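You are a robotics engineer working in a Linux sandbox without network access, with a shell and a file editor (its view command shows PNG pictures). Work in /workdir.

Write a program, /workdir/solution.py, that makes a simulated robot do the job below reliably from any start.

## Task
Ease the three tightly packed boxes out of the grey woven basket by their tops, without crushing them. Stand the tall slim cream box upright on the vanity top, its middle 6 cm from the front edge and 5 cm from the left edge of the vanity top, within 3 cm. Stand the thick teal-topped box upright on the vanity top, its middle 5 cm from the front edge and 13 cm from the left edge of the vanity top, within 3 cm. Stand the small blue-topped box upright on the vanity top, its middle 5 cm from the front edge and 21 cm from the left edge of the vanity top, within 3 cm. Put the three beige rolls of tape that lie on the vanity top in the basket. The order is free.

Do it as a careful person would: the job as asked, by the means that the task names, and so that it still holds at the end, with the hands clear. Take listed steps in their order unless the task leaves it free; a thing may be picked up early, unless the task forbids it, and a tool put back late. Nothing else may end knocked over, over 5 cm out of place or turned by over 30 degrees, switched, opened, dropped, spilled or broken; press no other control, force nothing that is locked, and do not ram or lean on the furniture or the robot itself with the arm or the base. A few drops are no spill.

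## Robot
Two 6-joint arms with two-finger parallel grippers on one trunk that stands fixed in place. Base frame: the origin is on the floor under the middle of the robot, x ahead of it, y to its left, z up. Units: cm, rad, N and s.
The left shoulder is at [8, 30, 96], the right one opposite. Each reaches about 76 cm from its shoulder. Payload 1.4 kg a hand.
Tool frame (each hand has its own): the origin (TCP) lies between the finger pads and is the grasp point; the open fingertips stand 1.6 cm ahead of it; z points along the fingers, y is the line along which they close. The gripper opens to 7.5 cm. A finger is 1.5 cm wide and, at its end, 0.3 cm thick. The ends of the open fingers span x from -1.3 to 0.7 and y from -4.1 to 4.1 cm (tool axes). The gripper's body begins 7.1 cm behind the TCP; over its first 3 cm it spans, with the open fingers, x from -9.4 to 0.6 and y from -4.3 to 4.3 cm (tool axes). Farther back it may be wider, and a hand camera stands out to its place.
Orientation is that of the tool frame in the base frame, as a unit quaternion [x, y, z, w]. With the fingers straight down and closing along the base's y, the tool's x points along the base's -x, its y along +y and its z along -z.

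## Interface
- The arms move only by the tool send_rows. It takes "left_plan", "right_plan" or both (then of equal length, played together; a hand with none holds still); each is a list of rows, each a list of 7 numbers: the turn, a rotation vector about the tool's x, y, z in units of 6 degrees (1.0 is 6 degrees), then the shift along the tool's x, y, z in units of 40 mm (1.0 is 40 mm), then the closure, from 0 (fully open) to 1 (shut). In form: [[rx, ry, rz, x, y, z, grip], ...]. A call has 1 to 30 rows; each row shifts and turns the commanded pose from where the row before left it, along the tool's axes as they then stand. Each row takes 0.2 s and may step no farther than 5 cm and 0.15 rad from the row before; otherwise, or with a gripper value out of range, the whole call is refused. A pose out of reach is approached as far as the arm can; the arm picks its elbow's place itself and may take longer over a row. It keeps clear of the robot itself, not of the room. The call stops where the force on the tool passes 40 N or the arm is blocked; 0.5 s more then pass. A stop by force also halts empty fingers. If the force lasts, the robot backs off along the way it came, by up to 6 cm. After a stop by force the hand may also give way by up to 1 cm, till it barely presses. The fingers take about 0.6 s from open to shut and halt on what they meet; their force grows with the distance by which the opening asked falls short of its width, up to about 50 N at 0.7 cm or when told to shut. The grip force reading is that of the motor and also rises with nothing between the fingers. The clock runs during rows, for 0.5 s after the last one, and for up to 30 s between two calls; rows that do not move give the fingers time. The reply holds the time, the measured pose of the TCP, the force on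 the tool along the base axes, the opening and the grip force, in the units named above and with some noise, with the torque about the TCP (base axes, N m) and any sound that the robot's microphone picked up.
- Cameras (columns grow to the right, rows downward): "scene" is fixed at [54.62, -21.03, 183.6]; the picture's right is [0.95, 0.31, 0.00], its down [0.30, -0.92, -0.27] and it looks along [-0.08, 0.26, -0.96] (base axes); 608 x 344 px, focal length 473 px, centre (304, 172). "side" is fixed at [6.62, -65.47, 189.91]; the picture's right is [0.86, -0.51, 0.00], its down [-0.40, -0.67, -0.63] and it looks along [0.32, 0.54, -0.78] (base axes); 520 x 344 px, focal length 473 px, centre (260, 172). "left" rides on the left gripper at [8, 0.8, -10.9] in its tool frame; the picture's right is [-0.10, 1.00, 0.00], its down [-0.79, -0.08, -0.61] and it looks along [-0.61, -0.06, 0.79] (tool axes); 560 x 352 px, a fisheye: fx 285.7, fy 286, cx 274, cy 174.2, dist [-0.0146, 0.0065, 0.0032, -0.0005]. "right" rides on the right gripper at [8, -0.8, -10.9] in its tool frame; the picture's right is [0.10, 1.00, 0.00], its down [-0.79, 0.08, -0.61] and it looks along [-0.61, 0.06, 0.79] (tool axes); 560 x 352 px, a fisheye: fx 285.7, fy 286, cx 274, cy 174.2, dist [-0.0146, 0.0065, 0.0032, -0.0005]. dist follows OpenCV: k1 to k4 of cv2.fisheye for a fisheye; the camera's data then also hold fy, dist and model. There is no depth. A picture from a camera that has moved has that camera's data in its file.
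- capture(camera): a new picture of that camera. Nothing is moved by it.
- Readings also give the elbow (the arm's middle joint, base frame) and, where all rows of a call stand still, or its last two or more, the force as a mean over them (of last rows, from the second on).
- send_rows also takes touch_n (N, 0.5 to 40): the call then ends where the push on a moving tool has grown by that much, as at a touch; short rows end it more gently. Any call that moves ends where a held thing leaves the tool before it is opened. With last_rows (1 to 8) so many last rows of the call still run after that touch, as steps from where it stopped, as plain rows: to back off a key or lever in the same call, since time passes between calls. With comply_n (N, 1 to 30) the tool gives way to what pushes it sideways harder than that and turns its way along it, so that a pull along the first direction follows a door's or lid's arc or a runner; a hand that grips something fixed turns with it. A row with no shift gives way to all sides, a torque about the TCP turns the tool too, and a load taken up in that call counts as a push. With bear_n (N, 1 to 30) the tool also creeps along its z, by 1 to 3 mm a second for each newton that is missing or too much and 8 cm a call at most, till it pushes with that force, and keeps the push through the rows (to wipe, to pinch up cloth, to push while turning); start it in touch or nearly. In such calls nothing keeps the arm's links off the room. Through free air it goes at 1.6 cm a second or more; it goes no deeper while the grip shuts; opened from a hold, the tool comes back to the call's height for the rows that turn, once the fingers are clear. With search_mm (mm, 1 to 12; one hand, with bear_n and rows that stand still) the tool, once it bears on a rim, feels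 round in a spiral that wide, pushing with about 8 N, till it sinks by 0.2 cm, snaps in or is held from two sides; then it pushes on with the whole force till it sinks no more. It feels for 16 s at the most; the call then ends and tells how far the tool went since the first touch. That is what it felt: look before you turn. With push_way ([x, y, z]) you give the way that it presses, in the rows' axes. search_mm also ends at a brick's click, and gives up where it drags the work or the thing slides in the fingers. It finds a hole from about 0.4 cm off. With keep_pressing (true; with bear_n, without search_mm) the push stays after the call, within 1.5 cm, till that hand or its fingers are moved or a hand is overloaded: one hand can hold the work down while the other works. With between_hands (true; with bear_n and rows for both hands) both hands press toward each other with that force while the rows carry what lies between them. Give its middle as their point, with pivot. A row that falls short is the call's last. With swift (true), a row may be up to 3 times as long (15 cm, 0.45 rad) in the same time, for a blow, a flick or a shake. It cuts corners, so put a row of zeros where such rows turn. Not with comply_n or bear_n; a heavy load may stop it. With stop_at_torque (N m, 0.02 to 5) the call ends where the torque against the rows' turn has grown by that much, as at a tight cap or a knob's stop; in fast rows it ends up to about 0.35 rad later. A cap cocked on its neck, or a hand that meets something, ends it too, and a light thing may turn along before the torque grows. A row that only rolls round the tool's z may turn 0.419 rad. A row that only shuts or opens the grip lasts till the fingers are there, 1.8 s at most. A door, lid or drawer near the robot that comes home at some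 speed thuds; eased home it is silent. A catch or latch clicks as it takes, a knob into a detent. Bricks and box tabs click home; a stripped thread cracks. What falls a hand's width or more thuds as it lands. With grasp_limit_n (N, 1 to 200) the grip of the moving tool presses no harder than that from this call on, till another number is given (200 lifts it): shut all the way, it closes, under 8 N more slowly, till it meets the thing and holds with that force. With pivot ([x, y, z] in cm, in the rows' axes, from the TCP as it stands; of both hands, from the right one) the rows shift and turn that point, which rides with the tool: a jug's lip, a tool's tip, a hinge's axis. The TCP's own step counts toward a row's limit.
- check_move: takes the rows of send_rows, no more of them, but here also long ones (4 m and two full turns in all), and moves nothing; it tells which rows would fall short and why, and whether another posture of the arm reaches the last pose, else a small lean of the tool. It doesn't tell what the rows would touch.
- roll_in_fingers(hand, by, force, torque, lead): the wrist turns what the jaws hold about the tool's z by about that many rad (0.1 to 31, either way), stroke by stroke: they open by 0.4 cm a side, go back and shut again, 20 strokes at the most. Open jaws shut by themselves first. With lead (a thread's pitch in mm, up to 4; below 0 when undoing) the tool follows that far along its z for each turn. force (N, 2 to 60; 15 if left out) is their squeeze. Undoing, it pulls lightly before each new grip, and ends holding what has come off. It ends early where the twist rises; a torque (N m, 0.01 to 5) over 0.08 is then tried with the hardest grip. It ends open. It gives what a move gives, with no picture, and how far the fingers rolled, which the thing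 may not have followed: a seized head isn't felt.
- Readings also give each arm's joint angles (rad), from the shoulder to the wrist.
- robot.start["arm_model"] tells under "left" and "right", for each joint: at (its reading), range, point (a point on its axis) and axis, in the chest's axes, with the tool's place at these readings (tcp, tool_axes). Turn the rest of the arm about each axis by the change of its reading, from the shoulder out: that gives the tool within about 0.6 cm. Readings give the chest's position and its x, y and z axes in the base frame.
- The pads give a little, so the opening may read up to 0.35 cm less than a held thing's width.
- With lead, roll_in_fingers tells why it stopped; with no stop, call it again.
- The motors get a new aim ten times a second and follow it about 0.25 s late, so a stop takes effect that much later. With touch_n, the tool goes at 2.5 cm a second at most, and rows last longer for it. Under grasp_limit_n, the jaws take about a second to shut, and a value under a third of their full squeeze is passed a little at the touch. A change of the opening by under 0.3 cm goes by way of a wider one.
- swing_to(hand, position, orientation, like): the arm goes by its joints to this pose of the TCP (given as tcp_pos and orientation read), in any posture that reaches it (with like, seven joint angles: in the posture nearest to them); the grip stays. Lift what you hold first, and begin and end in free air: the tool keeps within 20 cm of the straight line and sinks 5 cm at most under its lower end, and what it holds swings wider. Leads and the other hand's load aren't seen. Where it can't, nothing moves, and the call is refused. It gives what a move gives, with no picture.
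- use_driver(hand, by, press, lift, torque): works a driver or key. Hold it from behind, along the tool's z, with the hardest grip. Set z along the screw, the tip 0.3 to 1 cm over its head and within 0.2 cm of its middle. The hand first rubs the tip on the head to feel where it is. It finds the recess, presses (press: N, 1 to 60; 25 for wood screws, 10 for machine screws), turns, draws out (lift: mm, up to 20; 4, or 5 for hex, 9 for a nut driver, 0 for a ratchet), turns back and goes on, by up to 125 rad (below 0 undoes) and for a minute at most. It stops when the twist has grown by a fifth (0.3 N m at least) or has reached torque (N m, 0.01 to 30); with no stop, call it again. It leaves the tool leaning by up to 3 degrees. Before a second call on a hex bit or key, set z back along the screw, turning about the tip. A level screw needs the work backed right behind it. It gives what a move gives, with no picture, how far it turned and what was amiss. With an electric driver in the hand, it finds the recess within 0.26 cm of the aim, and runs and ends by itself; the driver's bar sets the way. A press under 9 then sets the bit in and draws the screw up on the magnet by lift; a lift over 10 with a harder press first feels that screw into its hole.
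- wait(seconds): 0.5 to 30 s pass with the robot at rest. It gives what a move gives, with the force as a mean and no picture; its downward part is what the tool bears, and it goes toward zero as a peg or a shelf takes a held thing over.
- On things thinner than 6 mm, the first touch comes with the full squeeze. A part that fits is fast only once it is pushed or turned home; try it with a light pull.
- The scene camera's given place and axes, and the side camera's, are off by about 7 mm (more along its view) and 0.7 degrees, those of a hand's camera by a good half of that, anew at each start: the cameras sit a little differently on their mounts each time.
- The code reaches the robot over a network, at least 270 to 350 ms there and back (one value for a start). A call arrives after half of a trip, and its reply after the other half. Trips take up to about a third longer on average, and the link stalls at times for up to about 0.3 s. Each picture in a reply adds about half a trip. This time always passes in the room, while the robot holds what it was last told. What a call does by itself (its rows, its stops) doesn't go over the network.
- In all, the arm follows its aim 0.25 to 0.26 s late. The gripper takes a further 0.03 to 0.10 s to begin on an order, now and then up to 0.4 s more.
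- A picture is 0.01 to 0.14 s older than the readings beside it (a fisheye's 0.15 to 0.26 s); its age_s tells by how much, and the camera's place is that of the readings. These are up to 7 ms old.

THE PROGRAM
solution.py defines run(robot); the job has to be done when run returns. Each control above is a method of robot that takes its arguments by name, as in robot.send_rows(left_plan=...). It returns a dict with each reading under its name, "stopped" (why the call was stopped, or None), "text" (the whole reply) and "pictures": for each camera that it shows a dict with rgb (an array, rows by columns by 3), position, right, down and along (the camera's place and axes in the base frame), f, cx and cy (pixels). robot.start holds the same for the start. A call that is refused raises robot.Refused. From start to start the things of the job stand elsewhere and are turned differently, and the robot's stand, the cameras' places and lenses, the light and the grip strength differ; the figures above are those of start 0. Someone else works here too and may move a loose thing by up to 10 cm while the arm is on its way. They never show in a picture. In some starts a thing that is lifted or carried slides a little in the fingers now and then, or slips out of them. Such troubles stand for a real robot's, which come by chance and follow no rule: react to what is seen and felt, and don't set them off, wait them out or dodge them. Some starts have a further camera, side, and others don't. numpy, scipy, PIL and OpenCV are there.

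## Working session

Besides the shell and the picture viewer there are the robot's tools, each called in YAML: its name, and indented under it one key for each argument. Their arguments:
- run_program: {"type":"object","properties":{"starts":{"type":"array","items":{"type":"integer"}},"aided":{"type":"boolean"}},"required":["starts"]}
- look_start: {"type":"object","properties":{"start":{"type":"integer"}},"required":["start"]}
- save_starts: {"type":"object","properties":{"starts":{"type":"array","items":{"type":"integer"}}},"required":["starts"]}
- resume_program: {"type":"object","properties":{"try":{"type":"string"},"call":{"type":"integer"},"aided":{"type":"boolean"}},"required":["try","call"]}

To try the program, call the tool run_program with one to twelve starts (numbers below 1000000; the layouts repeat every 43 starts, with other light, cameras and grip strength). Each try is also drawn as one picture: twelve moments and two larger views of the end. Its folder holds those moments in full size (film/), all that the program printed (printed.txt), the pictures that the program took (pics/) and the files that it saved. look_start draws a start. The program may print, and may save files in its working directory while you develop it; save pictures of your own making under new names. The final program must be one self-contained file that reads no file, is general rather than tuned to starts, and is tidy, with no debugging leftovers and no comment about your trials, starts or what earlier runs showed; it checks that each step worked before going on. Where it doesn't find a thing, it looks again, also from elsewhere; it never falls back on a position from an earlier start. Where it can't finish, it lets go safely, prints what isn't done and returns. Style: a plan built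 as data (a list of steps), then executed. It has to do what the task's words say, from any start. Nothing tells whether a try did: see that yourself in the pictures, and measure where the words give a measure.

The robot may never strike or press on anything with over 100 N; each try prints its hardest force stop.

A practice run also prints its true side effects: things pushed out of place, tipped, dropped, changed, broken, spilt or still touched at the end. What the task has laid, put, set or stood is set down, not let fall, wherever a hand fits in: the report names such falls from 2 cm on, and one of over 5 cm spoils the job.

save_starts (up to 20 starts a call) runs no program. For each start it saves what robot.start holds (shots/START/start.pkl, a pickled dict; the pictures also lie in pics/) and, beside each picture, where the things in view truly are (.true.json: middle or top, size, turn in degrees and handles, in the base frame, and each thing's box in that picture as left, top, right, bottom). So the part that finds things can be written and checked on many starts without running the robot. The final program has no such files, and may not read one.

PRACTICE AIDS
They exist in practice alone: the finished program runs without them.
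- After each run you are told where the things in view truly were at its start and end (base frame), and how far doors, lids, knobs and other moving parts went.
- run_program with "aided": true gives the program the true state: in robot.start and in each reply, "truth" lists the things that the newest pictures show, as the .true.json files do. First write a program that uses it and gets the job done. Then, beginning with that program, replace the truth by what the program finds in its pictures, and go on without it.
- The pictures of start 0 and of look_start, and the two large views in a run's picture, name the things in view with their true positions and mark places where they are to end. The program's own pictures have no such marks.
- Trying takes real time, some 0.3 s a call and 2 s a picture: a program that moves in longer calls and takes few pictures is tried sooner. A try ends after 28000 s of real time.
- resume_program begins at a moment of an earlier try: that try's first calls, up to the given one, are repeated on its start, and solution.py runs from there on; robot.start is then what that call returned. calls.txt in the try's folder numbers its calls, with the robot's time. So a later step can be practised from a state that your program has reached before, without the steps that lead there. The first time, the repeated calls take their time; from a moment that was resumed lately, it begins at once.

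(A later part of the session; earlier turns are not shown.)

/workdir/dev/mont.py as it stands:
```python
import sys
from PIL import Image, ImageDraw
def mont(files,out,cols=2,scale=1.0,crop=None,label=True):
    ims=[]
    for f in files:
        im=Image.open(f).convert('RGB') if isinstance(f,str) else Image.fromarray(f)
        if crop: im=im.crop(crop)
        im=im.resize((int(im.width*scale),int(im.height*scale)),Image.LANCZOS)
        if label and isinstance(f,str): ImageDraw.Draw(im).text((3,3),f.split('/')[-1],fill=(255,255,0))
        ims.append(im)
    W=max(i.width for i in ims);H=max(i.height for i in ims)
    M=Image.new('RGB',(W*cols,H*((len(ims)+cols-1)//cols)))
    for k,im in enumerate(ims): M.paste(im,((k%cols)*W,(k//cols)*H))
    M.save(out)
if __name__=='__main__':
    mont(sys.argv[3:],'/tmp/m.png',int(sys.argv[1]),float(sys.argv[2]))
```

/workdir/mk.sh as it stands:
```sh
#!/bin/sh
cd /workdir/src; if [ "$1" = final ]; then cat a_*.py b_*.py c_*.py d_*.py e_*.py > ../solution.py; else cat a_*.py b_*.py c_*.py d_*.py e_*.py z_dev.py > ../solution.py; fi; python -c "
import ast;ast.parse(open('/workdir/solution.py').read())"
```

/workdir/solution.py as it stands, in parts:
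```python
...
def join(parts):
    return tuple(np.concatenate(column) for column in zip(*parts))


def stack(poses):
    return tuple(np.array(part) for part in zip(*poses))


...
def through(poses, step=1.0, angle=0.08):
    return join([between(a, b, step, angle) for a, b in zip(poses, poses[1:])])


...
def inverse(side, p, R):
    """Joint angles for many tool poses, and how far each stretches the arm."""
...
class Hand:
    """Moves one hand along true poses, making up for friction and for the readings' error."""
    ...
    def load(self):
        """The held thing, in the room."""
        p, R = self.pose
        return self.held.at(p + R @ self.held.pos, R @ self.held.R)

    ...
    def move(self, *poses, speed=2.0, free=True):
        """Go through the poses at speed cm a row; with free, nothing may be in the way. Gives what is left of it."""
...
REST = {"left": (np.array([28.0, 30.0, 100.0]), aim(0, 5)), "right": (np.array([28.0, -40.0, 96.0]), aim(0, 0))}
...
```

run_program:
  starts: [1031,1032,1035,1036,1038,1039,1042,1043,1044,1045,1047,1049]

```text
start 1031: the program ran to its end; ended at 382 s after 228 calls; force stops 0; side effects: none; picture: runs/043_start1031/film.png
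truly, at the start (base frame, cm): scent refill box middle [67.2, 2.7, 94.5], turned 0.0 degrees; vanity top left end top [66.0, 8.5, 85.0], turned -90.0 degrees; cotton buds box middle [67.2, 7.1, 92.8], turned 0.0 degrees; gauze box middle [67.2, -0.2, 90.3], turned 0.0 degrees; plaster tape roll middle [60.5, -6.0, 85.8], turned -90.0 degrees; woven basket middle [67.2, 4.0, 89.4], turned -90.0 degrees; plaster tape roll middle [54.7, -7.0, 85.8], turned -90.0 degrees; plaster tape roll middle [54.7, -13.0, 85.8], turned -90.0 degrees; hand brush middle [45.2, 48.2, 74.8], turned -90.0 degrees; dustpan middle [48.2, 48.2, 73.6], turned -90.0 degrees; candle glass middle [59.8, 35.8, 111.7], turned -90.0 degrees; first aid tin middle [56.2, 46.8, 111.1], turned -90.0 degrees; first aid tin lid middle [56.2, 46.8, 115.5], turned to -0.0 degrees (shut 0.0, open 100.0); room spray bottle middle [60.4, 23.3, 117.9], turned -160.0 degrees; hand cream sachet middle [65.0, -65.0, 85.2], turned -90.0 degrees
truly, at the end (base frame, cm): scent refill box middle [56.7, 14.9, 94.1], turned 15.0 degrees; vanity top left end top [66.0, 8.5, 85.0], turned -90.0 degrees; cotton buds box middle [56.6, 7.7, 92.4], turned 7.0 degrees; gauze box middle [56.8, -0.4, 89.9], turned 2.0 degrees; plaster tape roll middle [65.1, 1.2, 87.1], turned -115.0 degrees; woven basket middle [66.9, 4.3, 89.4], turned -90.0 degrees; plaster tape roll middle [68.6, 3.8, 86.2], turned -61.0 degrees; plaster tape roll middle [69.4, 4.3, 87.8], turned -69.0 degrees; candle glass middle [59.8, 35.8, 111.7], turned -90.0 degrees; first aid tin middle [56.2, 46.8, 111.1], turned -90.0 degrees; first aid tin lid middle [56.2, 46.8, 115.5], turned to -0.0 degrees (shut 0.0, open 100.0); room spray bottle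 middle [60.4, 23.3, 117.9], turned -160.0 degrees; spray trigger middle [59.5, 25.8, 123.8], turned to -0.0 degrees (shut 0.0, open 22.0); hand brush middle [45.2, 48.2, 74.8], turned -90.0 degrees; toothpaste box middle [58.4, 56.4, 113.0], turned -87.0 degrees; eucalyptus lotion bottle middle [66.5, 45.2, 115.9], turned -70.0 degrees
truly, parts that move: first aid tin lid turns from 0 (shut) to 100 (open) degrees: -0 at the start, -0 to -0 on the way, -0 at the end; spray trigger turns from 0 (shut) to 22 (open) degrees: -0 at the start, -0 to -0 on the way, -0 at the end; soap dispenser pump slides from 0 (shut) to 14 (open) mm: -0 at the start, -0 to -0 on the way, -0 at the end; green purge knob turns from 0 (shut) to 90 (open) degrees: 0 at the start, 0 to 0 on the way, 0 at the end; heater stop valve turns from 0 (shut) to 90 (open) degrees: 90 at the start, 90 to 90 on the way, 90 at the end; left vanity door turns from 0 (shut) to 88 (open) degrees: 0 at the start, 0 to 0 on the way, 0 at the end
put roll 1 of 3 in the basket: a move was stopped: stopped in row 10 (right hand): the held thing left the tool; the commanded pose is now the measured one

start 1032: the program ran to its end; ended at 334 s after 203 calls; force stops 0; side effects: none; picture: runs/043_start1032/film.png
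truly, at the start (base frame, cm): scent refill box middle [67.2, 1.2, 94.5], turned 0.0 degrees; vanity top left end top [66.0, 8.5, 85.0], turned -90.0 degrees; cotton buds box middle [67.2, 5.6, 92.8], turned 0.0 degrees; gauze box middle [67.2, -1.7, 90.3], turned 0.0 degrees; plaster tape roll middle [60.5, -7.5, 85.8], turned -90.0 degrees; woven basket middle [67.2, 2.5, 89.4], turned -90.0 degrees; plaster tape roll middle [54.7, -8.5, 85.8], turned -90.0 degrees; plaster tape roll middle [54.6, -15.5, 85.8], turned -80.0 degrees; hand brush middle [45.2, 48.2, 74.8], turned -90.0 degrees; dustpan middle [48.2, 48.2, 73.6], turned -90.0 degrees; candle glass middle [59.8, 35.8, 111.7], turned -90.0 degrees; first aid tin middle [56.2, 46.8, 111.1], turned -90.0 degrees; first aid tin lid middle [56.2, 46.8, 115.5], turned to -0.0 degrees (shut 0.0, open 100.0); room spray bottle middle [60.4, 23.3, 117.9], turned -160.0 degrees; hand cream sachet middle [65.0, -65.0, 85.2], turned -90.0 degrees
truly, at the end (base frame, cm): scent refill box middle [57.4, 15.3, 94.1], turned 12.0 degrees; vanity top left end top [66.0, 8.5, 85.0], turned -90.0 degrees; cotton buds box middle [56.7, 8.1, 92.4], turned 3.0 degrees; gauze box middle [56.6, 0.2, 89.9], turned -1.0 degrees; plaster tape roll middle [64.4, -0.3, 86.2], turned 61.0 degrees; woven basket middle [66.9, 2.7, 89.4], turned -90.0 degrees; plaster tape roll middle [69.1, 3.5, 87.8], turned -63.0 degrees; plaster tape roll middle [68.6, 3.5, 86.2], turned -132.0 degrees; candle glass middle [59.8, 35.8, 111.7], turned -90.0 degrees; first aid tin middle [56.2, 46.8, 111.1], turned -90.0 degrees; first aid tin lid middle [56.2, 46.8, 115.5], turned to -0.0 degrees (shut 0.0, open 100.0); room spray bottle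 middle [60.4, 23.3, 117.9], turned -160.0 degrees; spray trigger middle [59.5, 25.8, 123.8], turned to -0.0 degrees (shut 0.0, open 22.0); toothpaste box middle [58.4, 56.4, 113.0], turned -87.0 degrees; hand brush middle [45.2, 48.2, 74.8], turned -90.0 degrees; eucalyptus lotion bottle middle [66.5, 45.2, 115.9], turned -70.0 degrees
truly, parts that move: first aid tin lid turns from 0 (shut) to 100 (open) degrees: -0 at the start, -0 to -0 on the way, -0 at the end; spray trigger turns from 0 (shut) to 22 (open) degrees: -0 at the start, -0 to -0 on the way, -0 at the end; soap dispenser pump slides from 0 (shut) to 14 (open) mm: -0 at the start, -0 to -0 on the way, -0 at the end; heater stop valve turns from 0 (shut) to 90 (open) degrees: 90 at the start, 90 to 90 on the way, 90 at the end; green purge knob turns from 0 (shut) to 90 (open) degrees: 0 at the start, 0 to 0 on the way, 0 at the end; basin tap lever turns from 0 (shut) to 25 (open) degrees: -0 at the start, -0 to -0 on the way, -0 at the end; left vanity door turns from 0 (shut) to 88 (open) degrees: 0 at the start, 0 to 0 on the way, 0 at the end

start 1035: the program ran to its end; ended at 332 s after 203 calls; force stops 0; side effects: none; picture: runs/043_start1035/film.png
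truly, at the start (base frame, cm): scent refill box middle [67.2, 6.2, 94.5], turned 0.0 degrees; vanity top left end top [66.0, 13.5, 85.0], turned -90.0 degrees; cotton buds box middle [67.2, 10.6, 92.8], turned 0.0 degrees; gauze box middle [67.2, 3.3, 90.3], turned 0.0 degrees; plaster tape roll middle [60.5, -2.5, 85.8], turned -90.0 degrees; woven basket middle [67.2, 7.5, 89.4], turned -90.0 degrees; plaster tape roll middle [54.7, -3.5, 85.8], turned -90.0 degrees; plaster tape roll middle [54.4, -11.7, 85.8], turned -163.0 degrees; hand brush middle [45.2, 53.2, 74.8], turned -90.0 degrees; dustpan middle [48.2, 53.2, 73.6], turned -90.0 degrees; candle glass middle [59.8, 40.8, 111.7], turned -90.0 degrees; hand cream sachet middle [65.0, -60.0, 85.2], turned -90.0 degrees; first aid tin middle [56.2, 51.8, 111.1], turned -90.0 degrees; room spray bottle middle [60.4, 28.3, 117.9], turned -160.0 degrees; squeezed toothpaste tube middle [56.9, -69.0, 85.9], turned -90.0 degrees
truly, at the end (base frame, cm): scent refill box middle [57.5, 21.0, 94.1], turned 13.0 degrees; vanity top left end top [66.0, 13.5, 85.0], turned -90.0 degrees; cotton buds box middle [56.4, 13.0, 92.4], turned 1.0 degrees; gauze box middle [56.7, 5.2, 89.9], turned -1.0 degrees; plaster tape roll middle [70.4, 9.5, 87.8], turned -97.0 degrees; woven basket middle [66.8, 7.8, 89.4], turned -90.0 degrees; plaster tape roll middle [66.1, 6.1, 87.8], turned -60.0 degrees; plaster tape roll middle [66.8, 6.4, 86.2], turned -135.0 degrees; room spray bottle middle [60.4, 28.3, 117.9], turned -160.0 degrees; spray trigger middle [59.5, 30.8, 123.8], turned to -0.0 degrees (shut 0.0, open 22.0); candle glass middle [59.8, 40.8, 111.7], turned -90.0 degrees; squeezed toothpaste tube middle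 [56.9, -69.0, 85.9], turned -90.0 degrees; hand cream sachet middle [65.0, -60.0, 85.2], turned -90.0 degrees
truly, parts that move: spray trigger turns from 0 (shut) to 22 (open) degrees: -0 at the start, -0 to -0 on the way, -0 at the end; soap dispenser pump slides from 0 (shut) to 14 (open) mm: -0 at the start, -0 to -0 on the way, -0 at the end; first aid tin lid turns from 0 (shut) to 100 (open) degrees: -0 at the start, -0 to -0 on the way, -0 at the end; basin tap lever turns from 0 (shut) to 25 (open) degrees: -0 at the start, -0 to -0 on the way, -0 at the end; left vanity door turns from 0 (shut) to 88 (open) degrees: 0 at the start, 0 to 0 on the way, 0 at the end; basin tap heat collar turns from 45 (shut) to -45 (open) degrees: 0 at the start, 0 to 0 on the way, 0 at the end

start 1036: the program ran to its end; ended at 326 s after 200 calls; force stops 0; side effects: none; picture: runs/043_start1036/film.png
truly, at the start (base frame, cm): scent refill box middle [62.2, 6.2, 94.5], turned 0.0 degrees; vanity top left end top [61.0, 13.5, 85.0], turned -90.0 degrees; cotton buds box middle [62.2, 10.6, 92.8], turned 0.0 degrees; gauze box middle [62.2, 3.3, 90.3], turned 0.0 degrees; plaster tape roll middle [55.5, -2.5, 85.8], turned -90.0 degrees; woven basket middle [62.2, 7.5, 89.4], turned -90.0 degrees; plaster tape roll middle [49.7, -3.5, 85.8], turned -90.0 degrees; plaster tape roll middle [50.9, -10.7, 85.8], turned -179.0 degrees; hand brush middle [40.2, 53.2, 74.8], turned -90.0 degrees; dustpan middle [43.2, 53.2, 73.6], turned -90.0 degrees; hand cream sachet middle [60.0, -60.0, 85.2], turned -90.0 degrees; squeezed toothpaste tube middle [51.9, -69.0, 85.9], turned -90.0 degrees; candle glass middle [54.8, 40.8, 111.7], turned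 -90.0 degrees; squeezed toothpaste tube cap middle [58.8, -69.0, 86.7], turned -90.0 degrees; first aid tin middle [51.2, 51.8, 111.1], turned -90.0 degrees
truly, at the end (base frame, cm): scent refill box middle [52.0, 20.6, 94.1], turned 12.0 degrees; vanity top left end top [61.0, 13.5, 85.0], turned -90.0 degrees; cotton buds box middle [51.3, 12.9, 92.4], turned 2.0 degrees; gauze box middle [51.8, 5.1, 89.9], turned 0.0 degrees; plaster tape roll middle [57.9, 5.0, 87.8], turned -89.0 degrees; woven basket middle [61.8, 7.9, 89.4], turned -90.0 degrees; plaster tape roll middle [62.2, 7.6, 86.2], turned -44.0 degrees; plaster tape roll middle [63.6, 7.4, 87.8], turned -117.0 degrees; room spray bottle middle [55.4, 28.3, 117.9], turned -160.0 degrees; spray trigger middle [54.5, 30.8, 123.8], turned to -0.0 degrees (shut 0.0, open 22.0); squeezed toothpaste tube middle [51.9, -69.0, 85.9], turned -90.0 degrees; hand cream sachet middle [60.0, -60.0, 85.2], turned -90.0 degrees; candle glass middle [54.8, 40.8, 111.7], turned -90.0 degrees; squeezed toothpaste tube cap middle [58.8, -69.0, 86.7], turned -90.0 degrees
truly, parts that move: first aid tin lid turns from 0 (shut) to 100 (open) degrees: -0 at the start, -0 to -0 on the way, -0 at the end; spray trigger turns from 0 (shut) to 22 (open) degrees: -0 at the start, -0 to -0 on the way, -0 at the end; soap dispenser pump slides from 0 (shut) to 14 (open) mm: -0 at the start, -0 to -0 on the way, -0 at the end; left vanity door turns from 0 (shut) to 88 (open) degrees: 0 at the start, 0 to 0 on the way, 0 at the end; basin tap lever turns from 0 (shut) to 25 (open) degrees: -0 at the start, -0 to -0 on the way, -0 at the end; basin tap heat collar turns from 45 (shut) to -45 (open) degrees: 0 at the start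, 0 to 0 on the way, 0 at the end

start 1038: the program ran to its end; ended at 336 s after 220 calls; force stops 0; side effects: none; picture: runs/043_start1038/film.png
truly, at the start (base frame, cm): scent refill box middle [72.2, 7.6, 94.5], turned 0.0 degrees; vanity top left end top [71.0, 13.5, 85.0], turned -90.0 degrees; cotton buds box middle [72.2, 12.0, 92.8], turned 0.0 degrees; gauze box middle [72.2, 4.7, 90.3], turned 0.0 degrees; plaster tape roll middle [65.5, -1.1, 85.8], turned -90.0 degrees; woven basket middle [72.2, 8.9, 89.4], turned -90.0 degrees; plaster tape roll middle [59.7, -2.1, 85.8], turned -90.0 degrees; plaster tape roll middle [59.7, -8.1, 85.8], turned -90.0 degrees; hand brush middle [50.2, 53.2, 74.8], turned -90.0 degrees; dustpan middle [53.2, 53.2, 73.6], turned -90.0 degrees; candle glass middle [64.8, 40.8, 111.7], turned -90.0 degrees; hand cream sachet middle [70.0, -60.0, 85.2], turned -90.0 degrees; first aid tin middle [61.2, 51.8, 111.1], turned -90.0 degrees; room spray bottle middle [65.4, 28.3, 117.9], turned -160.0 degrees
truly, at the end (base frame, cm): scent refill box middle [61.8, 20.4, 94.1], turned 13.0 degrees; vanity top left end top [71.0, 13.5, 85.0], turned -90.0 degrees; cotton buds box middle [61.6, 12.9, 92.4], turned 5.0 degrees; gauze box middle [61.5, 5.0, 89.9], turned 0.0 degrees; plaster tape roll middle [69.5, 5.6, 86.2], turned 21.0 degrees; woven basket middle [71.8, 9.0, 89.4], turned -90.0 degrees; plaster tape roll middle [70.8, 11.5, 86.2], turned -146.0 degrees; plaster tape roll middle [74.2, 7.5, 86.2], turned -150.0 degrees; room spray bottle middle [65.4, 28.3, 117.9], turned -160.0 degrees; spray trigger middle [64.5, 30.8, 123.8], turned to -0.0 degrees (shut 0.0, open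 22.0); candle glass middle [64.8, 40.8, 111.7], turned -90.0 degrees; first aid tin middle [61.2, 51.8, 111.1], turned -90.0 degrees; first aid tin lid middle [61.2, 51.8, 115.5], turned to -0.0 degrees (shut 0.0, open 100.0)
truly, parts that move: spray trigger turns from 0 (shut) to 22 (open) degrees: -0 at the start, -0 to -0 on the way, -0 at the end; soap dispenser pump slides from 0 (shut) to 14 (open) mm: -0 at the start, -0 to -0 on the way, -0 at the end; first aid tin lid turns from 0 (shut) to 100 (open) degrees: -0 at the start, -0 to -0 on the way, -0 at the end; heater stop valve turns from 0 (shut) to 90 (open) degrees: 90 at the start, 90 to 90 on the way, 90 at the end; basin tap lever turns from 0 (shut) to 25 (open) degrees: -0 at the start, -0 to -0 on the way, -0 at the end; left vanity door turns from 0 (shut) to 88 (open) degrees: 0 at the start, 0 to 0 on the way, 0 at the end

start 1039: the program ran to its end; ended at 319 s after 195 calls; force stops 0; side effects: none; picture: runs/043_start1039/film.png
truly, at the start (base frame, cm): scent refill box middle [62.2, 6.2, 94.5], turned 0.0 degrees; vanity top left end top [61.0, 13.5, 85.0], turned -90.0 degrees; cotton buds box middle [62.2, 10.6, 92.8], turned 0.0 degrees; gauze box middle [62.2, 3.3, 90.3], turned 0.0 degrees; plaster tape roll middle [55.5, -2.5, 85.8], turned -90.0 degrees; woven basket middle [62.2, 7.5, 89.4], turned -90.0 degrees; plaster tape roll middle [49.7, -3.5, 85.8], turned -90.0 degrees; plaster tape roll middle [49.1, -11.3, 85.8], turned -175.0 degrees; hand brush middle [40.2, 53.2, 74.8], turned -90.0 degrees; dustpan middle [43.2, 53.2, 73.6], turned -90.0 degrees; hand cream sachet middle [60.0, -60.0, 85.2], turned -90.0 degrees; squeezed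 toothpaste tube middle [51.9, -69.0, 85.9], turned -90.0 degrees; candle glass middle [54.8, 40.8, 111.7], turned -90.0 degrees; squeezed toothpaste tube cap middle [58.8, -69.0, 86.7], turned -90.0 degrees; first aid tin middle [51.2, 51.8, 111.1], turned -90.0 degrees
truly, at the end (base frame, cm): scent refill box middle [52.3, 20.5, 94.1], turned 13.0 degrees; vanity top left end top [61.0, 13.5, 85.0], turned -90.0 degrees; cotton buds box middle [51.5, 13.1, 92.4], turned 5.0 degrees; gauze box middle [51.8, 5.4, 89.9], turned -1.0 degrees; plaster tape roll middle [64.2, 4.4, 87.4], turned -73.0 degrees; woven basket middle [61.9, 7.8, 89.4], turned -90.0 degrees; plaster tape roll middle [61.7, 6.3, 86.2], turned -55.0 degrees; plaster tape roll middle [64.1, 11.1, 87.8], turned 91.0 degrees; room spray bottle middle [55.4, 28.3, 117.9], turned -160.0 degrees; spray trigger middle [54.5, 30.8, 123.8], turned to -0.0 degrees (shut 0.0, open 22.0); hand cream sachet middle [60.0, -60.0, 85.2], turned -90.0 degrees; squeezed toothpaste tube middle [51.9, -69.0, 85.9], turned -90.0 degrees; candle glass middle [54.8, 40.8, 111.7], turned -90.0 degrees; squeezed toothpaste tube cap middle [58.8, -69.0, 86.7], turned -90.0 degrees
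truly, parts that move: first aid tin lid turns from 0 (shut) to 100 (open) degrees: -0 at the start, -0 to -0 on the way, -0 at the end; spray trigger turns from 0 (shut) to 22 (open) degrees: -0 at the start, -0 to -0 on the way, -0 at the end; soap dispenser pump slides from 0 (shut) to 14 (open) mm: -0 at the start, -0 to -0 on the way, -0 at the end; left vanity door turns from 0 (shut) to 88 (open) degrees: 0 at the start, 0 to 0 on the way, 0 at the end; basin tap lever turns from 0 (shut) to 25 (open) degrees: -0 at the start, -0 to -0 on the way, -0 at the end; basin tap heat collar turns from 45 (shut) to -45 (open) degrees: 0 at the start, 0 to 0 on the way, 0 at the end

start 1042: the program ran to its end; ended at 2 s after 1 calls; force stops 0; side effects: none; picture: runs/043_start1042/film.png
truly, at the start (base frame, cm): scent refill box middle [62.2, 6.2, 94.5], turned 0.0 degrees; vanity top left end top [61.0, 13.5, 85.0], turned -90.0 degrees; cotton buds box middle [62.2, 10.6, 92.8], turned 0.0 degrees; gauze box middle [62.2, 3.3, 90.3], turned 0.0 degrees; plaster tape roll middle [55.5, -2.5, 85.8], turned -90.0 degrees; woven basket middle [62.2, 7.5, 89.4], turned -90.0 degrees; plaster tape roll middle [49.7, -3.5, 85.8], turned -90.0 degrees; plaster tape roll middle [50.3, -11.3, 85.8], turned 12.0 degrees; hand brush middle [40.2, 53.2, 74.8], turned -90.0 degrees; dustpan middle [43.2, 53.2, 73.6], turned -90.0 degrees; hand cream sachet middle [60.0, -60.0, 85.2], turned -90.0 degrees; squeezed toothpaste tube middle [51.9, -69.0, 85.9], turned -90.0 degrees; candle glass middle [54.8, 40.8, 111.7], turned -90.0 degrees; squeezed toothpaste tube cap middle [58.8, -69.0, 86.7], turned -90.0 degrees; first aid tin middle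 [51.2, 51.8, 111.1], turned -90.0 degrees
truly, at the end (base frame, cm): scent refill box middle [62.2, 6.2, 94.5], turned 0.0 degrees; vanity top left end top [61.0, 13.5, 85.0], turned -90.0 degrees; cotton buds box middle [62.2, 10.6, 92.8], turned 0.0 degrees; gauze box middle [62.2, 3.3, 90.3], turned 0.0 degrees; plaster tape roll middle [55.5, -2.5, 85.8], turned -90.0 degrees; woven basket middle [62.2, 7.5, 89.4], turned -90.0 degrees; plaster tape roll middle [49.7, -3.5, 85.8], turned -90.0 degrees; plaster tape roll middle [50.3, -11.3, 85.8], turned 12.0 degrees; hand brush middle [40.2, 53.2, 74.8], turned -90.0 degrees; dustpan middle [43.2, 53.2, 73.6], turned -90.0 degrees; hand cream sachet middle [60.0, -60.0, 85.2], turned -90.0 degrees; candle glass middle [54.8, 40.8, 111.7], turned -90.0 degrees; first aid tin middle [51.2, 51.8, 111.1], turned -90.0 degrees; room spray bottle middle [55.4, 28.3, 117.9], turned -160.0 degrees; squeezed toothpaste tube middle [51.9, -69.0, 85.9], turned -90.0 degrees; first aid tin lid middle [51.2, 51.8, 115.5], turned to -0.0 degrees (shut 0.0, open 100.0)
truly, parts that move: first aid tin lid turns from 0 (shut) to 100 (open) degrees: -0 at the start, -0 to -0 on the way, -0 at the end
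giving up: a move was stopped: stopped in row 5 (left hand): the arm was blocked; the commanded pose is now the measured one
not done: stand the cream box 6 cm from the front edge and 5 cm from the left edge
not done: stand the teal box 5 cm from the front edge and 13 cm from the left edge
not done: stand the blue box 5 cm from the front edge and 21 cm from the left edge
not done: put roll 1 of 3 in the basket
not done: put roll 2 of 3 in the basket
not done: put roll 3 of 3 in the basket

start 1043: the program ran to its end; ended at 323 s after 198 calls; force stops 0; side effects: none; picture: runs/043_start1043/film.png
truly, at the start (base frame, cm): scent refill box middle [62.2, 11.2, 94.5], turned 0.0 degrees; vanity top left end top [61.0, 18.5, 85.0], turned -90.0 degrees; cotton buds box middle [62.2, 15.6, 92.8], turned 0.0 degrees; gauze box middle [62.2, 8.3, 90.3], turned 0.0 degrees; plaster tape roll middle [55.5, 2.5, 85.8], turned -90.0 degrees; woven basket middle [62.2, 12.5, 89.4], turned -90.0 degrees; plaster tape roll middle [49.7, 1.5, 85.8], turned -90.0 degrees; plaster tape roll middle [49.3, -6.8, 85.8], turned 14.0 degrees; hand cream sachet middle [60.0, -55.0, 85.2], turned -90.0 degrees; room spray bottle middle [55.4, 33.3, 117.9], turned -160.0 degrees; candle glass middle [54.8, 45.8, 111.7], turned -90.0 degrees; squeezed toothpaste tube middle [51.9, -64.0, 85.9], turned -90.0 degrees; squeezed toothpaste tube cap middle [58.8, -64.0, 86.7], turned -90.0 degrees; hand brush middle [40.2, 58.2, 74.8], turned -90.0 degrees; first aid tin middle [51.2, 56.8, 111.1], turned -90.0 degrees; dustpan middle [43.2, 58.2, 73.6], turned -90.0 degrees
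truly, at the end (base frame, cm): scent refill box middle [51.5, 25.4, 94.1], turned 13.0 degrees; vanity top left end top [61.0, 18.5, 85.0], turned -90.0 degrees; cotton buds box middle [51.6, 18.0, 92.4], turned 6.0 degrees; gauze box middle [51.7, 10.0, 89.9], turned 1.0 degrees; plaster tape roll middle [64.5, 16.3, 87.8], turned -45.0 degrees; woven basket middle [61.8, 12.7, 89.4], turned -90.0 degrees; plaster tape roll middle [62.0, 11.7, 87.8], turned -58.0 degrees; plaster tape roll middle [62.7, 12.4, 86.2], turned 48.0 degrees; room spray bottle middle [55.4, 33.3, 117.9], turned -160.0 degrees; squeezed toothpaste tube middle [51.9, -64.0, 85.9], turned -90.0 degrees; spray trigger middle [54.5, 35.8, 123.8], turned to -0.0 degrees (shut 0.0, open 22.0); hand cream sachet middle [60.0, -55.0, 85.2], turned -90.0 degrees; squeezed toothpaste tube cap middle [58.8, -64.0, 86.7], turned -90.0 degrees; candle glass middle [54.8, 45.8, 111.7], turned -90.0 degrees
truly, parts that move: spray trigger turns from 0 (shut) to 22 (open) degrees: -0 at the start, -0 to -0 on the way, -0 at the end; soap dispenser pump slides from 0 (shut) to 14 (open) mm: -0 at the start, -0 to -0 on the way, -0 at the end; first aid tin lid turns from 0 (shut) to 100 (open) degrees: -0 at the start, -0 to -0 on the way, -0 at the end; heater stop valve turns from 0 (shut) to 90 (open) degrees: 90 at the start, 90 to 90 on the way, 90 at the end; basin tap lever turns from 0 (shut) to 25 (open) degrees: -0 at the start, -0 to -0 on the way, -0 at the end; left vanity door turns from 0 (shut) to 88 (open) degrees: 0 at the start, 0 to 0 on the way, 0 at the end; basin tap heat collar turns from 45 (shut) to -45 (open) degrees: 0 at the start, 0 to 0 on the way, 0 at the end

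start 1044: the program ran to its end; ended at 340 s after 205 calls; force stops 0; side effects: none; picture: runs/043_start1044/film.png
truly, at the start (base frame, cm): scent refill box middle [72.2, 1.2, 94.5], turned 0.0 degrees; vanity top left end top [71.0, 8.5, 85.0], turned -90.0 degrees; cotton buds box middle [72.2, 5.6, 92.8], turned 0.0 degrees; gauze box middle [72.2, -1.7, 90.3], turned 0.0 degrees; plaster tape roll middle [65.5, -7.5, 85.8], turned -90.0 degrees; woven basket middle [72.2, 2.5, 89.4], turned -90.0 degrees; plaster tape roll middle [59.7, -8.5, 85.8], turned -90.0 degrees; plaster tape roll middle [59.0, -16.2, 85.8], turned -180.0 degrees; hand brush middle [50.2, 48.2, 74.8], turned -90.0 degrees; dustpan middle [53.2, 48.2, 73.6], turned -90.0 degrees; first aid tin middle [61.2, 46.8, 111.1], turned -90.0 degrees; candle glass middle [64.8, 35.8, 111.7], turned -90.0 degrees; first aid tin lid middle [61.2, 46.8, 115.5], turned to -0.0 degrees (shut 0.0, open 100.0); room spray bottle middle [65.4, 23.3, 117.9], turned -160.0 degrees
truly, at the end (base frame, cm): scent refill box middle [62.3, 15.7, 94.1], turned 12.0 degrees; vanity top left end top [71.0, 8.5, 85.0], turned -90.0 degrees; cotton buds box middle [61.9, 8.3, 92.4], turned 4.0 degrees; gauze box middle [61.5, 0.4, 89.9], turned -2.0 degrees; plaster tape roll middle [69.7, 6.1, 87.3], turned -45.0 degrees; woven basket middle [71.9, 2.7, 89.4], turned -91.0 degrees; plaster tape roll middle [72.9, -0.5, 86.2], turned -132.0 degrees; plaster tape roll middle [69.8, 2.6, 87.1], turned -141.0 degrees; room spray bottle middle [65.4, 23.3, 117.9], turned -160.0 degrees; candle glass middle [64.8, 35.8, 111.7], turned -90.0 degrees; first aid tin middle [61.2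, 46.8, 111.1], turned -90.0 degrees; first aid tin lid middle [61.2, 46.8, 115.5], turned to -0.0 degrees (shut 0.0, open 100.0); spray trigger middle [64.5, 25.8, 123.8], turned to -0.0 degrees (shut 0.0, open 22.0); hand brush middle [50.2, 48.2, 74.8], turned -90.0 degrees
truly, parts that move: first aid tin lid turns from 0 (shut) to 100 (open) degrees: -0 at the start, -0 to -0 on the way, -0 at the end; spray trigger turns from 0 (shut) to 22 (open) degrees: -0 at the start, -0 to -0 on the way, -0 at the end; soap dispenser pump slides from 0 (shut) to 14 (open) mm: -0 at the start, -0 to -0 on the way, -0 at the end; heater stop valve turns from 0 (shut) to 90 (open) degrees: 90 at the start, 90 to 90 on the way, 90 at the end; green purge knob turns from 0 (shut) to 90 (open) degrees: 0 at the start, 0 to 0 on the way, 0 at the end; left vanity door turns from 0 (shut) to 88 (open) degrees: 0 at the start, 0 to 0 on the way, 0 at the end; basin tap lever turns from 0 (shut) to 25 (open) degrees: -0 at the start, -0 to -0 on the way, -0 at the end

start 1045: the program ran to its end; ended at 315 s after 197 calls; force stops 0; side effects: none; picture: runs/043_start1045/film.png
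truly, at the start (base frame, cm): scent refill box middle [68.4, 6.2, 94.5], turned 0.0 degrees; vanity top left end top [66.0, 13.5, 85.0], turned -90.0 degrees; cotton buds box middle [68.4, 10.6, 92.8], turned 0.0 degrees; gauze box middle [68.4, 3.3, 90.3], turned 0.0 degrees; plaster tape roll middle [61.7, -2.5, 85.8], turned -90.0 degrees; woven basket middle [68.4, 7.6, 89.4], turned -90.0 degrees; plaster tape roll middle [55.9, -3.5, 85.8], turned -90.0 degrees; plaster tape roll middle [54.2, -11.1, 85.8], turned -174.0 degrees; hand brush middle [45.2, 53.2, 74.8], turned -90.0 degrees; dustpan middle [48.2, 53.2, 73.6], turned -90.0 degrees; candle glass middle [59.8, 40.8, 111.7], turned -90.0 degrees; hand cream sachet middle [65.0, -60.0, 85.2], turned -90.0 degrees; first aid tin middle [56.2, 51.8, 111.1], turned -90.0 degrees; room spray bottle middle [60.4, 28.3, 117.9], turned -160.0 degrees; first aid tin lid middle [56.2, 51.8, 115.5], turned to -0.0 degrees (shut 0.0, open 100.0); squeezed toothpaste tube middle [56.9, -69.0, 85.9], turned -90.0 degrees
truly, at the end (base frame, cm): scent refill box middle [57.3, 20.5, 94.1], turned 12.0 degrees; cotton buds box middle [57.1, 13.2, 92.4], turned 4.0 degrees; gauze box middle [56.8, 5.4, 89.9], turned -2.0 degrees; plaster tape roll middle [70.5, 8.5, 87.8], turned -67.0 degrees; woven basket middle [68.0, 7.7, 89.4], turned -90.0 degrees; plaster tape roll middle [67.5, 5.6, 87.8], turned -77.0 degrees; plaster tape roll middle [67.3, 7.0, 86.2], turned 37.0 degrees; candle glass middle [59.8, 40.8, 111.7], turned -90.0 degrees; room spray bottle middle [60.4, 28.3, 117.9], turned -160.0 degrees; first aid tin middle [56.2, 51.8, 111.1], turned -90.0 degrees; first aid tin lid middle [56.2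, 51.8, 115.5], turned to -0.0 degrees (shut 0.0, open 100.0); spray trigger middle [59.5, 30.8, 123.8], turned to -0.0 degrees (shut 0.0, open 22.0); hand brush middle [45.2, 53.2, 74.8], turned -90.0 degrees; toothpaste box middle [58.4, 61.4, 113.0], turned -87.0 degrees; eucalyptus lotion bottle middle [66.5, 50.2, 115.9], turned -70.0 degrees
truly, parts that move: first aid tin lid turns from 0 (shut) to 100 (open) degrees: -0 at the start, -0 to -0 on the way, -0 at the end; spray trigger turns from 0 (shut) to 22 (open) degrees: -0 at the start, -0 to -0 on the way, -0 at the end; soap dispenser pump slides from 0 (shut) to 14 (open) mm: -0 at the start, -0 to -0 on the way, -0 at the end; green purge knob turns from 0 (shut) to 90 (open) degrees: 0 at the start, 0 to 0 on the way, 0 at the end; heater stop valve turns from 0 (shut) to 90 (open) degrees: 90 at the start, 90 to 90 on the way, 90 at the end; basin tap lever turns from 0 (shut) to 25 (open) degrees: -0 at the start, -0 to -0 on the way, -0 at the end; left vanity door turns from 0 (shut) to 88 (open) degrees: 0 at the start, 0 to 0 on the way, 0 at the end; basin tap heat collar turns from 45 (shut) to -45 (open) degrees: 0 at the start, 0 to 0 on the way, 0 at the end

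start 1047: the program ran to its end; ended at 331 s after 209 calls; force stops 0; side effects: none; picture: runs/043_start1047/film.png
truly, at the start (base frame, cm): scent refill box middle [72.2, 2.2, 94.5], turned 0.0 degrees; vanity top left end top [71.0, 8.5, 85.0], turned -90.0 degrees; cotton buds box middle [72.2, 6.6, 92.8], turned 0.0 degrees; gauze box middle [72.2, -0.7, 90.3], turned 0.0 degrees; plaster tape roll middle [65.5, -6.5, 85.8], turned -90.0 degrees; woven basket middle [72.2, 3.5, 89.4], turned -90.0 degrees; plaster tape roll middle [59.7, -7.5, 85.8], turned -90.0 degrees; plaster tape roll middle [59.7, -13.5, 85.8], turned -90.0 degrees; hand brush middle [50.2, 48.2, 74.8], turned -90.0 degrees; dustpan middle [53.2, 48.2, 73.6], turned -90.0 degrees; candle glass middle [64.8, 35.8, 111.7], turned -90.0 degrees; first aid tin middle [61.2, 46.8, 111.1], turned -90.0 degrees; first aid tin lid middle [61.2, 46.8, 115.5], turned to -0.0 degrees (shut 0.0, open 100.0); room spray bottle middle [65.4, 23.3, 117.9], turned -160.0 degrees
truly, at the end (base frame, cm): scent refill box middle [62.2, 15.5, 94.1], turned 13.0 degrees; vanity top left end top [71.0, 8.5, 85.0], turned -90.0 degrees; cotton buds box middle [61.7, 8.0, 92.4], turned 5.0 degrees; gauze box middle [61.4, 0.3, 89.9], turned 0.0 degrees; plaster tape roll middle [74.4, 4.4, 87.8], turned -90.0 degrees; woven basket middle [71.9, 3.7, 89.4], turned -90.0 degrees; plaster tape roll middle [70.1, 2.2, 87.8], turned -89.0 degrees; plaster tape roll middle [70.9, 1.5, 86.2], turned -134.0 degrees; room spray bottle middle [65.4, 23.3, 117.9], turned -160.0 degrees; candle glass middle [64.8, 35.8, 111.7], turned -90.0 degrees; first aid tin middle [61.2,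 46.8, 111.1], turned -90.0 degrees; spray trigger middle [64.5, 25.8, 123.8], turned to -0.0 degrees (shut 0.0, open 22.0); first aid tin lid middle [61.2, 46.8, 115.5], turned to -0.0 degrees (shut 0.0, open 100.0)
truly, parts that move: first aid tin lid turns from 0 (shut) to 100 (open) degrees: -0 at the start, -0 to -0 on the way, -0 at the end; spray trigger turns from 0 (shut) to 22 (open) degrees: -0 at the start, -0 to -0 on the way, -0 at the end; soap dispenser pump slides from 0 (shut) to 14 (open) mm: -0 at the start, -0 to -0 on the way, -0 at the end; heater stop valve turns from 0 (shut) to 90 (open) degrees: 90 at the start, 90 to 90 on the way, 90 at the end; green purge knob turns from 0 (shut) to 90 (open) degrees: 0 at the start, 0 to 0 on the way, 0 at the end; basin tap lever turns from 0 (shut) to 25 (open) degrees: -0 at the start, -0 to -0 on the way, -0 at the end; left vanity door turns from 0 (shut) to 88 (open) degrees: 0 at the start, 0 to 0 on the way, 0 at the end

start 1049: the program ran to its end; ended at 339 s after 207 calls; force stops 0; side effects: none; picture: runs/043_start1049/film.png
truly, at the start (base frame, cm): scent refill box middle [62.2, 7.7, 94.5], turned 0.0 degrees; vanity top left end top [61.0, 13.5, 85.0], turned -90.0 degrees; cotton buds box middle [62.2, 12.1, 92.8], turned 0.0 degrees; gauze box middle [62.2, 4.8, 90.3], turned 0.0 degrees; plaster tape roll middle [55.5, -1.0, 85.8], turned -90.0 degrees; woven basket middle [62.2, 9.0, 89.4], turned -90.0 degrees; plaster tape roll middle [49.7, -2.0, 85.8], turned -90.0 degrees; plaster tape roll middle [49.4, -13.0, 85.8], turned -178.0 degrees; hand brush middle [40.2, 53.2, 74.8], turned -90.0 degrees; dustpan middle [43.2, 53.2, 73.6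], turned -90.0 degrees; hand cream sachet middle [60.0, -60.0, 85.2], turned -90.0 degrees; squeezed toothpaste tube middle [51.9, -69.0, 85.9], turned -90.0 degrees; candle glass middle [54.8, 40.8, 111.7], turned -90.0 degrees; squeezed toothpaste tube cap middle [58.8, -69.0, 86.7], turned -90.0 degrees; first aid tin middle [51.2, 51.8, 111.1], turned -90.0 degrees
truly, at the end (base frame, cm): scent refill box middle [52.1, 20.4, 94.1], turned 14.0 degrees; cotton buds box middle [51.5, 12.4, 92.4], turned 2.0 degrees; gauze box middle [51.6, 4.9, 89.9], turned -1.0 degrees; plaster tape roll middle [61.6, 7.8, 89.4], turned -99.0 degrees; woven basket middle [61.9, 9.1, 89.4], turned -90.0 degrees; plaster tape roll middle [62.7, 9.2, 87.8], turned -79.0 degrees; plaster tape roll middle [62.7, 8.6, 86.2], turned -122.0 degrees; candle glass middle [54.8, 40.8, 111.7], turned -90.0 degrees; room spray bottle middle [55.4, 28.3, 117.9], turned -160.0 degrees; first aid tin middle [51.2, 51.8, 111.1], turned -90.0 degrees; first aid tin lid middle [51.2, 51.8, 115.5], turned to -0.0 degrees (shut 0.0, open 100.0); spray trigger middle [54.5, 30.8, 123.8], turned to -0.0 degrees (shut 0.0, open 22.0); eucalyptus lotion bottle middle [61.5, 50.2, 115.9], turned -70.0 degrees; toothpaste box middle [53.4, 61.4, 113.0], turned -87.0 degrees; hand brush middle [40.2, 53.2, 74.8], turned -90.0 degrees
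truly, parts that move: first aid tin lid turns from 0 (shut) to 100 (open) degrees: -0 at the start, -0 to -0 on the way, -0 at the end; spray trigger turns from 0 (shut) to 22 (open) degrees: -0 at the start, -0 to -0 on the way, -0 at the end; soap dispenser pump slides from 0 (shut) to 14 (open) mm: -0 at the start, -0 to -0 on the way, -0 at the end; basin tap lever turns from 0 (shut) to 25 (open) degrees: -0 at the start, -0 to -0 on the way, -0 at the end; left vanity door turns from 0 (shut) to 88 (open) degrees: 0 at the start, 0 to 0 on the way, 0 at the end
```

View /workdir/runs/043_start1042/film.png

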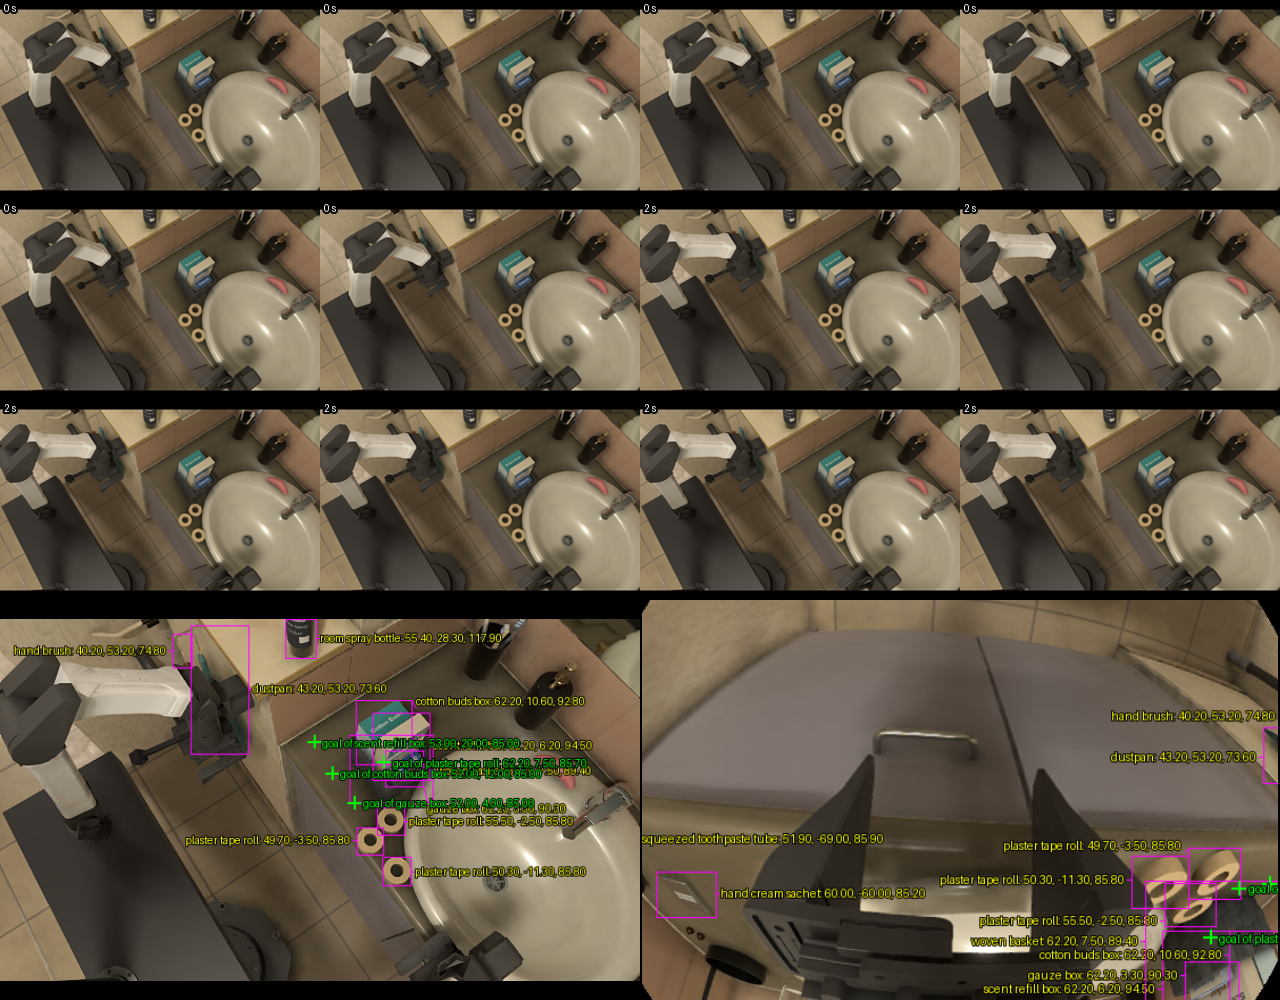

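save_starts:
  starts: [1042]

```text
shots/1042: start.pkl, pics/000_scene.true.json, pics/000_right.true.json, pics/000_left.true.json, pics/000_side.true.json
```

```bash
cd /workdir; cat runs/043_start1042/calls.txt; ls runs/043_start1042/pics runs/043_start1042/film
```

```text
1 1.6 s send_rows
runs/043_start1042/film:
00_0s.png
01_0s.png
02_0s.png
03_0s.png
04_0s.png
05_0s.png
06_2s.png
07_2s.png
08_2s.png
09_2s.png
10_2s.png
11_2s.png

runs/043_start1042/pics:
000_left.json
000_left.png
000_right.json
000_right.png
000_scene.json
000_scene.png
000_side.json
000_side.png
```

```bash
cd /workdir; ./mk.sh; python - <<'EOF'
import sys; sys.path[:0]=['/workdir','/workdir/dev']
from rp import *
for s in [1042,0,4,10,22,35]:
    d=pickle.load(open(f'shots/{s}/start.pkl','rb'))
    print(s,d['left_tcp_pos'],d['left_orientation'],d['left_joint angles'] if 'left_joint angles' in d else [k for k in d],d['left_ft_force'],d['right_tcp_pos'])
class R:
    Refused=Exception
    def __init__(s,d): s.start=d
    def send_rows(s,**k):
        print(np.array(k['left_plan'])); raise SystemExit
d=pickle.load(open('shots/1042/start.pkl','rb'))
h=Hand(R(d),'left')
p,Rr=join([stack([h.pose]),through([h.pose,REST['left']],3,0.09)]); print(inverse('left',p,Rr)[0])
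h.move(REST['left'],speed=3)
EOF
./mk.sh final; cat >> solution.py <<'EOF'


def run(robot):
    class Spy:
        start, Refused = robot.start, robot.Refused
        def send_rows(s, **k):
            d = robot.send_rows(**k); print(len(k['left_plan']), [l for l in d['text'].split('\n') if not l.startswith(('right', 'chest'))]); return d
    h = Hand(Spy(), 'left')
    for i in range(2):
        try: print(h.move(REST['left'], speed=3))
        except Trouble as e: print(e)
EOF
```

```text
1042 [30.51, 30.01, 77.05] [0.004, 1.0, 0.003, 0.005] [0.005, 0.401, 0.0, 2.274, 0.456, 1.576, -0.005] [-0.1, 0.4, -0.5] [39.39, -30.26, 88.4]
0 [30.82, 30.02, 88.49] [-0.001, 1.0, -0.004, 0.005] [-0.005, 0.138, 0.0, 2.063, 0.93, 1.564, -0.003] [-0.1, 1.1, -0.4] [39.79, -29.75, 88.42]
4 [30.77, 30.05, 77.11] [0.0, 1.0, -0.003, 0.004] [-0.005, 0.407, 0.0, 2.26, 0.466, 1.566, -0.005] [0.0, -0.3, 0.0] [39.47, -29.98, 88.56]
10 [30.58, 29.81, 77.07] [0.005, 1.0, -0.004, 0.006] [0.005, 0.4, 0.0, 2.274, 0.456, 1.564, -0.005] [0.4, -0.6, 0.2] [39.39, -30.26, 88.42]
22 [30.34, 30.06, 77.26] [0.004, 1.0, 0.004, -0.004] [0.003, 0.403, 0.0, 2.262, 0.483, 1.578, -0.005] [-0.3, 0.5, -1.0] [39.77, -30.03, 88.55]
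35 [30.35, 30.05, 77.15] [0.001, 1.0, -0.003, -0.004] [-0.005, 0.408, 0.0, 2.26, 0.482, 1.566, -0.007] [0.4, 0.0, 0.1] [39.85, -30.01, 88.55]
[[ 0.    0.4   2.27  0.46  1.58 -0.  ]
 [ 0.    0.3   2.27  0.56  1.58 -0.  ]
 [ 0.    0.2   2.24  0.67  1.58 -0.  ]
 [ 0.    0.12  2.21  0.78  1.57 -0.  ]
 [ 0.    0.04  2.16  0.89  1.57 -0.  ]
 [ 0.   -0.01  2.1   1.    1.57 -0.  ]
 [ 0.   -0.06  2.02  1.11  1.57 -0.  ]
 [ 0.   -0.09  1.94  1.22  1.57 -0.  ]
 [-0.   -0.11  1.84  1.33  1.57  0.  ]]
[[ 0.05 -0.24 -0.05 -0.03 -0.01 -0.83  0.  ]
 [ 0.01 -0.09 -0.01  0.07  0.   -0.72  0.  ]
 [ 0.01 -0.09 -0.01  0.06 -0.   -0.72  0.  ]
 [ 0.01 -0.09 -0.01  0.05 -0.   -0.72  0.  ]
 [ 0.01 -0.09 -0.01  0.05 -0.   -0.72  0.  ]
 [ 0.01 -0.09 -0.01  0.04 -0.   -0.72  0.  ]
 [ 0.01 -0.09 -0.01  0.03 -0.   -0.72  0.  ]
 [ 0.01 -0.09 -0.01  0.03 -0.   -0.72  0.  ]]
```

run_program:
  starts: [1042]
  aided: true

```text
start 1042: the program ran to its end; ended at 4 s after 2 calls; force stops 0; side effects: none; picture: runs/045_start1042/film.png
truly, at the start (base frame, cm): scent refill box middle [62.2, 6.2, 94.5], turned 0.0 degrees; vanity top left end top [61.0, 13.5, 85.0], turned -90.0 degrees; cotton buds box middle [62.2, 10.6, 92.8], turned 0.0 degrees; gauze box middle [62.2, 3.3, 90.3], turned 0.0 degrees; plaster tape roll middle [55.5, -2.5, 85.8], turned -90.0 degrees; woven basket middle [62.2, 7.5, 89.4], turned -90.0 degrees; plaster tape roll middle [49.7, -3.5, 85.8], turned -90.0 degrees; plaster tape roll middle [50.3, -11.3, 85.8], turned 12.0 degrees; hand brush middle [40.2, 53.2, 74.8], turned -90.0 degrees; dustpan middle [43.2, 53.2, 73.6], turned -90.0 degrees; hand cream sachet middle [60.0, -60.0, 85.2], turned -90.0 degrees; squeezed toothpaste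 tube middle [51.9, -69.0, 85.9], turned -90.0 degrees; candle glass middle [54.8, 40.8, 111.7], turned -90.0 degrees; squeezed toothpaste tube cap middle [58.8, -69.0, 86.7], turned -90.0 degrees; first aid tin middle [51.2, 51.8, 111.1], turned -90.0 degrees
truly, at the end (base frame, cm): scent refill box middle [62.2, 6.2, 94.5], turned 0.0 degrees; vanity top left end top [61.0, 13.5, 85.0], turned -90.0 degrees; cotton buds box middle [62.2, 10.6, 92.8], turned 0.0 degrees; gauze box middle [62.2, 3.3, 90.3], turned 0.0 degrees; plaster tape roll middle [55.5, -2.5, 85.8], turned -90.0 degrees; woven basket middle [62.2, 7.5, 89.4], turned -90.0 degrees; plaster tape roll middle [49.7, -3.5, 85.8], turned -90.0 degrees; plaster tape roll middle [50.3, -11.3, 85.8], turned 12.0 degrees; candle glass middle [54.8, 40.8, 111.7], turned -90.0 degrees; room spray bottle middle [55.4, 28.3, 117.9], turned -160.0 degrees; first aid tin middle [51.2, 51.8, 111.1], turned -90.0 degrees; first aid tin lid middle [51.2, 51.8, 115.5], turned to -0.0 degrees (shut 0.0, open 100.0); hand cream sachet middle [60.0, -60.0, 85.2], turned -90.0 degrees; squeezed toothpaste tube middle [51.9, -69.0, 85.9], turned -90.0 degrees; hand brush middle [40.2, 53.2, 74.8], turned -90.0 degrees; squeezed toothpaste tube cap middle [58.8, -69.0, 86.7], turned -90.0 degrees
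truly, parts that move: first aid tin lid turns from 0 (shut) to 100 (open) degrees: -0 at the start, -0 to -0 on the way, -0 at the end
8 ['time_s: 2.4', 'left_tcp_pos: [27.96, 29.93, 100.13]', 'left_orientation: [0.002, 0.999, 0.0, 0.044]', 'left_ft_force: [2.9, 0.3, 0.4]', 'left_torque: [-0.06, -0.02, -0.04]', 'left_finger_gap: 7.5', 'left_grasp_force: 0.0', 'left_joint angles: [0.002, -0.11, 0.0, 1.833, 1.33, 1.571, 0.0]', 'left_elbow: [5.1, 30.01, 122.2]', "left joints allow a turn about the tool's z of: [2.094, -2.094]", 'the left forearm leant on something, up to 6 N']
[ 0.04  0.07 -0.13]
1 ['time_s: 3.4', 'left_tcp_pos: [28.11, 30.06, 99.87]', 'left_orientation: [-0.001, 0.999, -0.001, 0.044]', 'left_ft_force: [0.2, -1.0, 1.8]', 'left_torque: [0.02, 0.0, 0.01]', 'left_finger_gap: 7.5', 'left_grasp_force: 0.0', 'left_joint angles: [-0.003, -0.106, 0.0, 1.84, 1.319, 1.569, -0.002]', 'left_elbow: [5.2, 30.0, 122.3]', "left joints allow a turn about the tool's z of: [2.094, -2.094]"]
[-0.11 -0.06  0.13]
```

```bash
cd /workdir; cp bak/solution8.py solution.py
```

```text
(no output)
```

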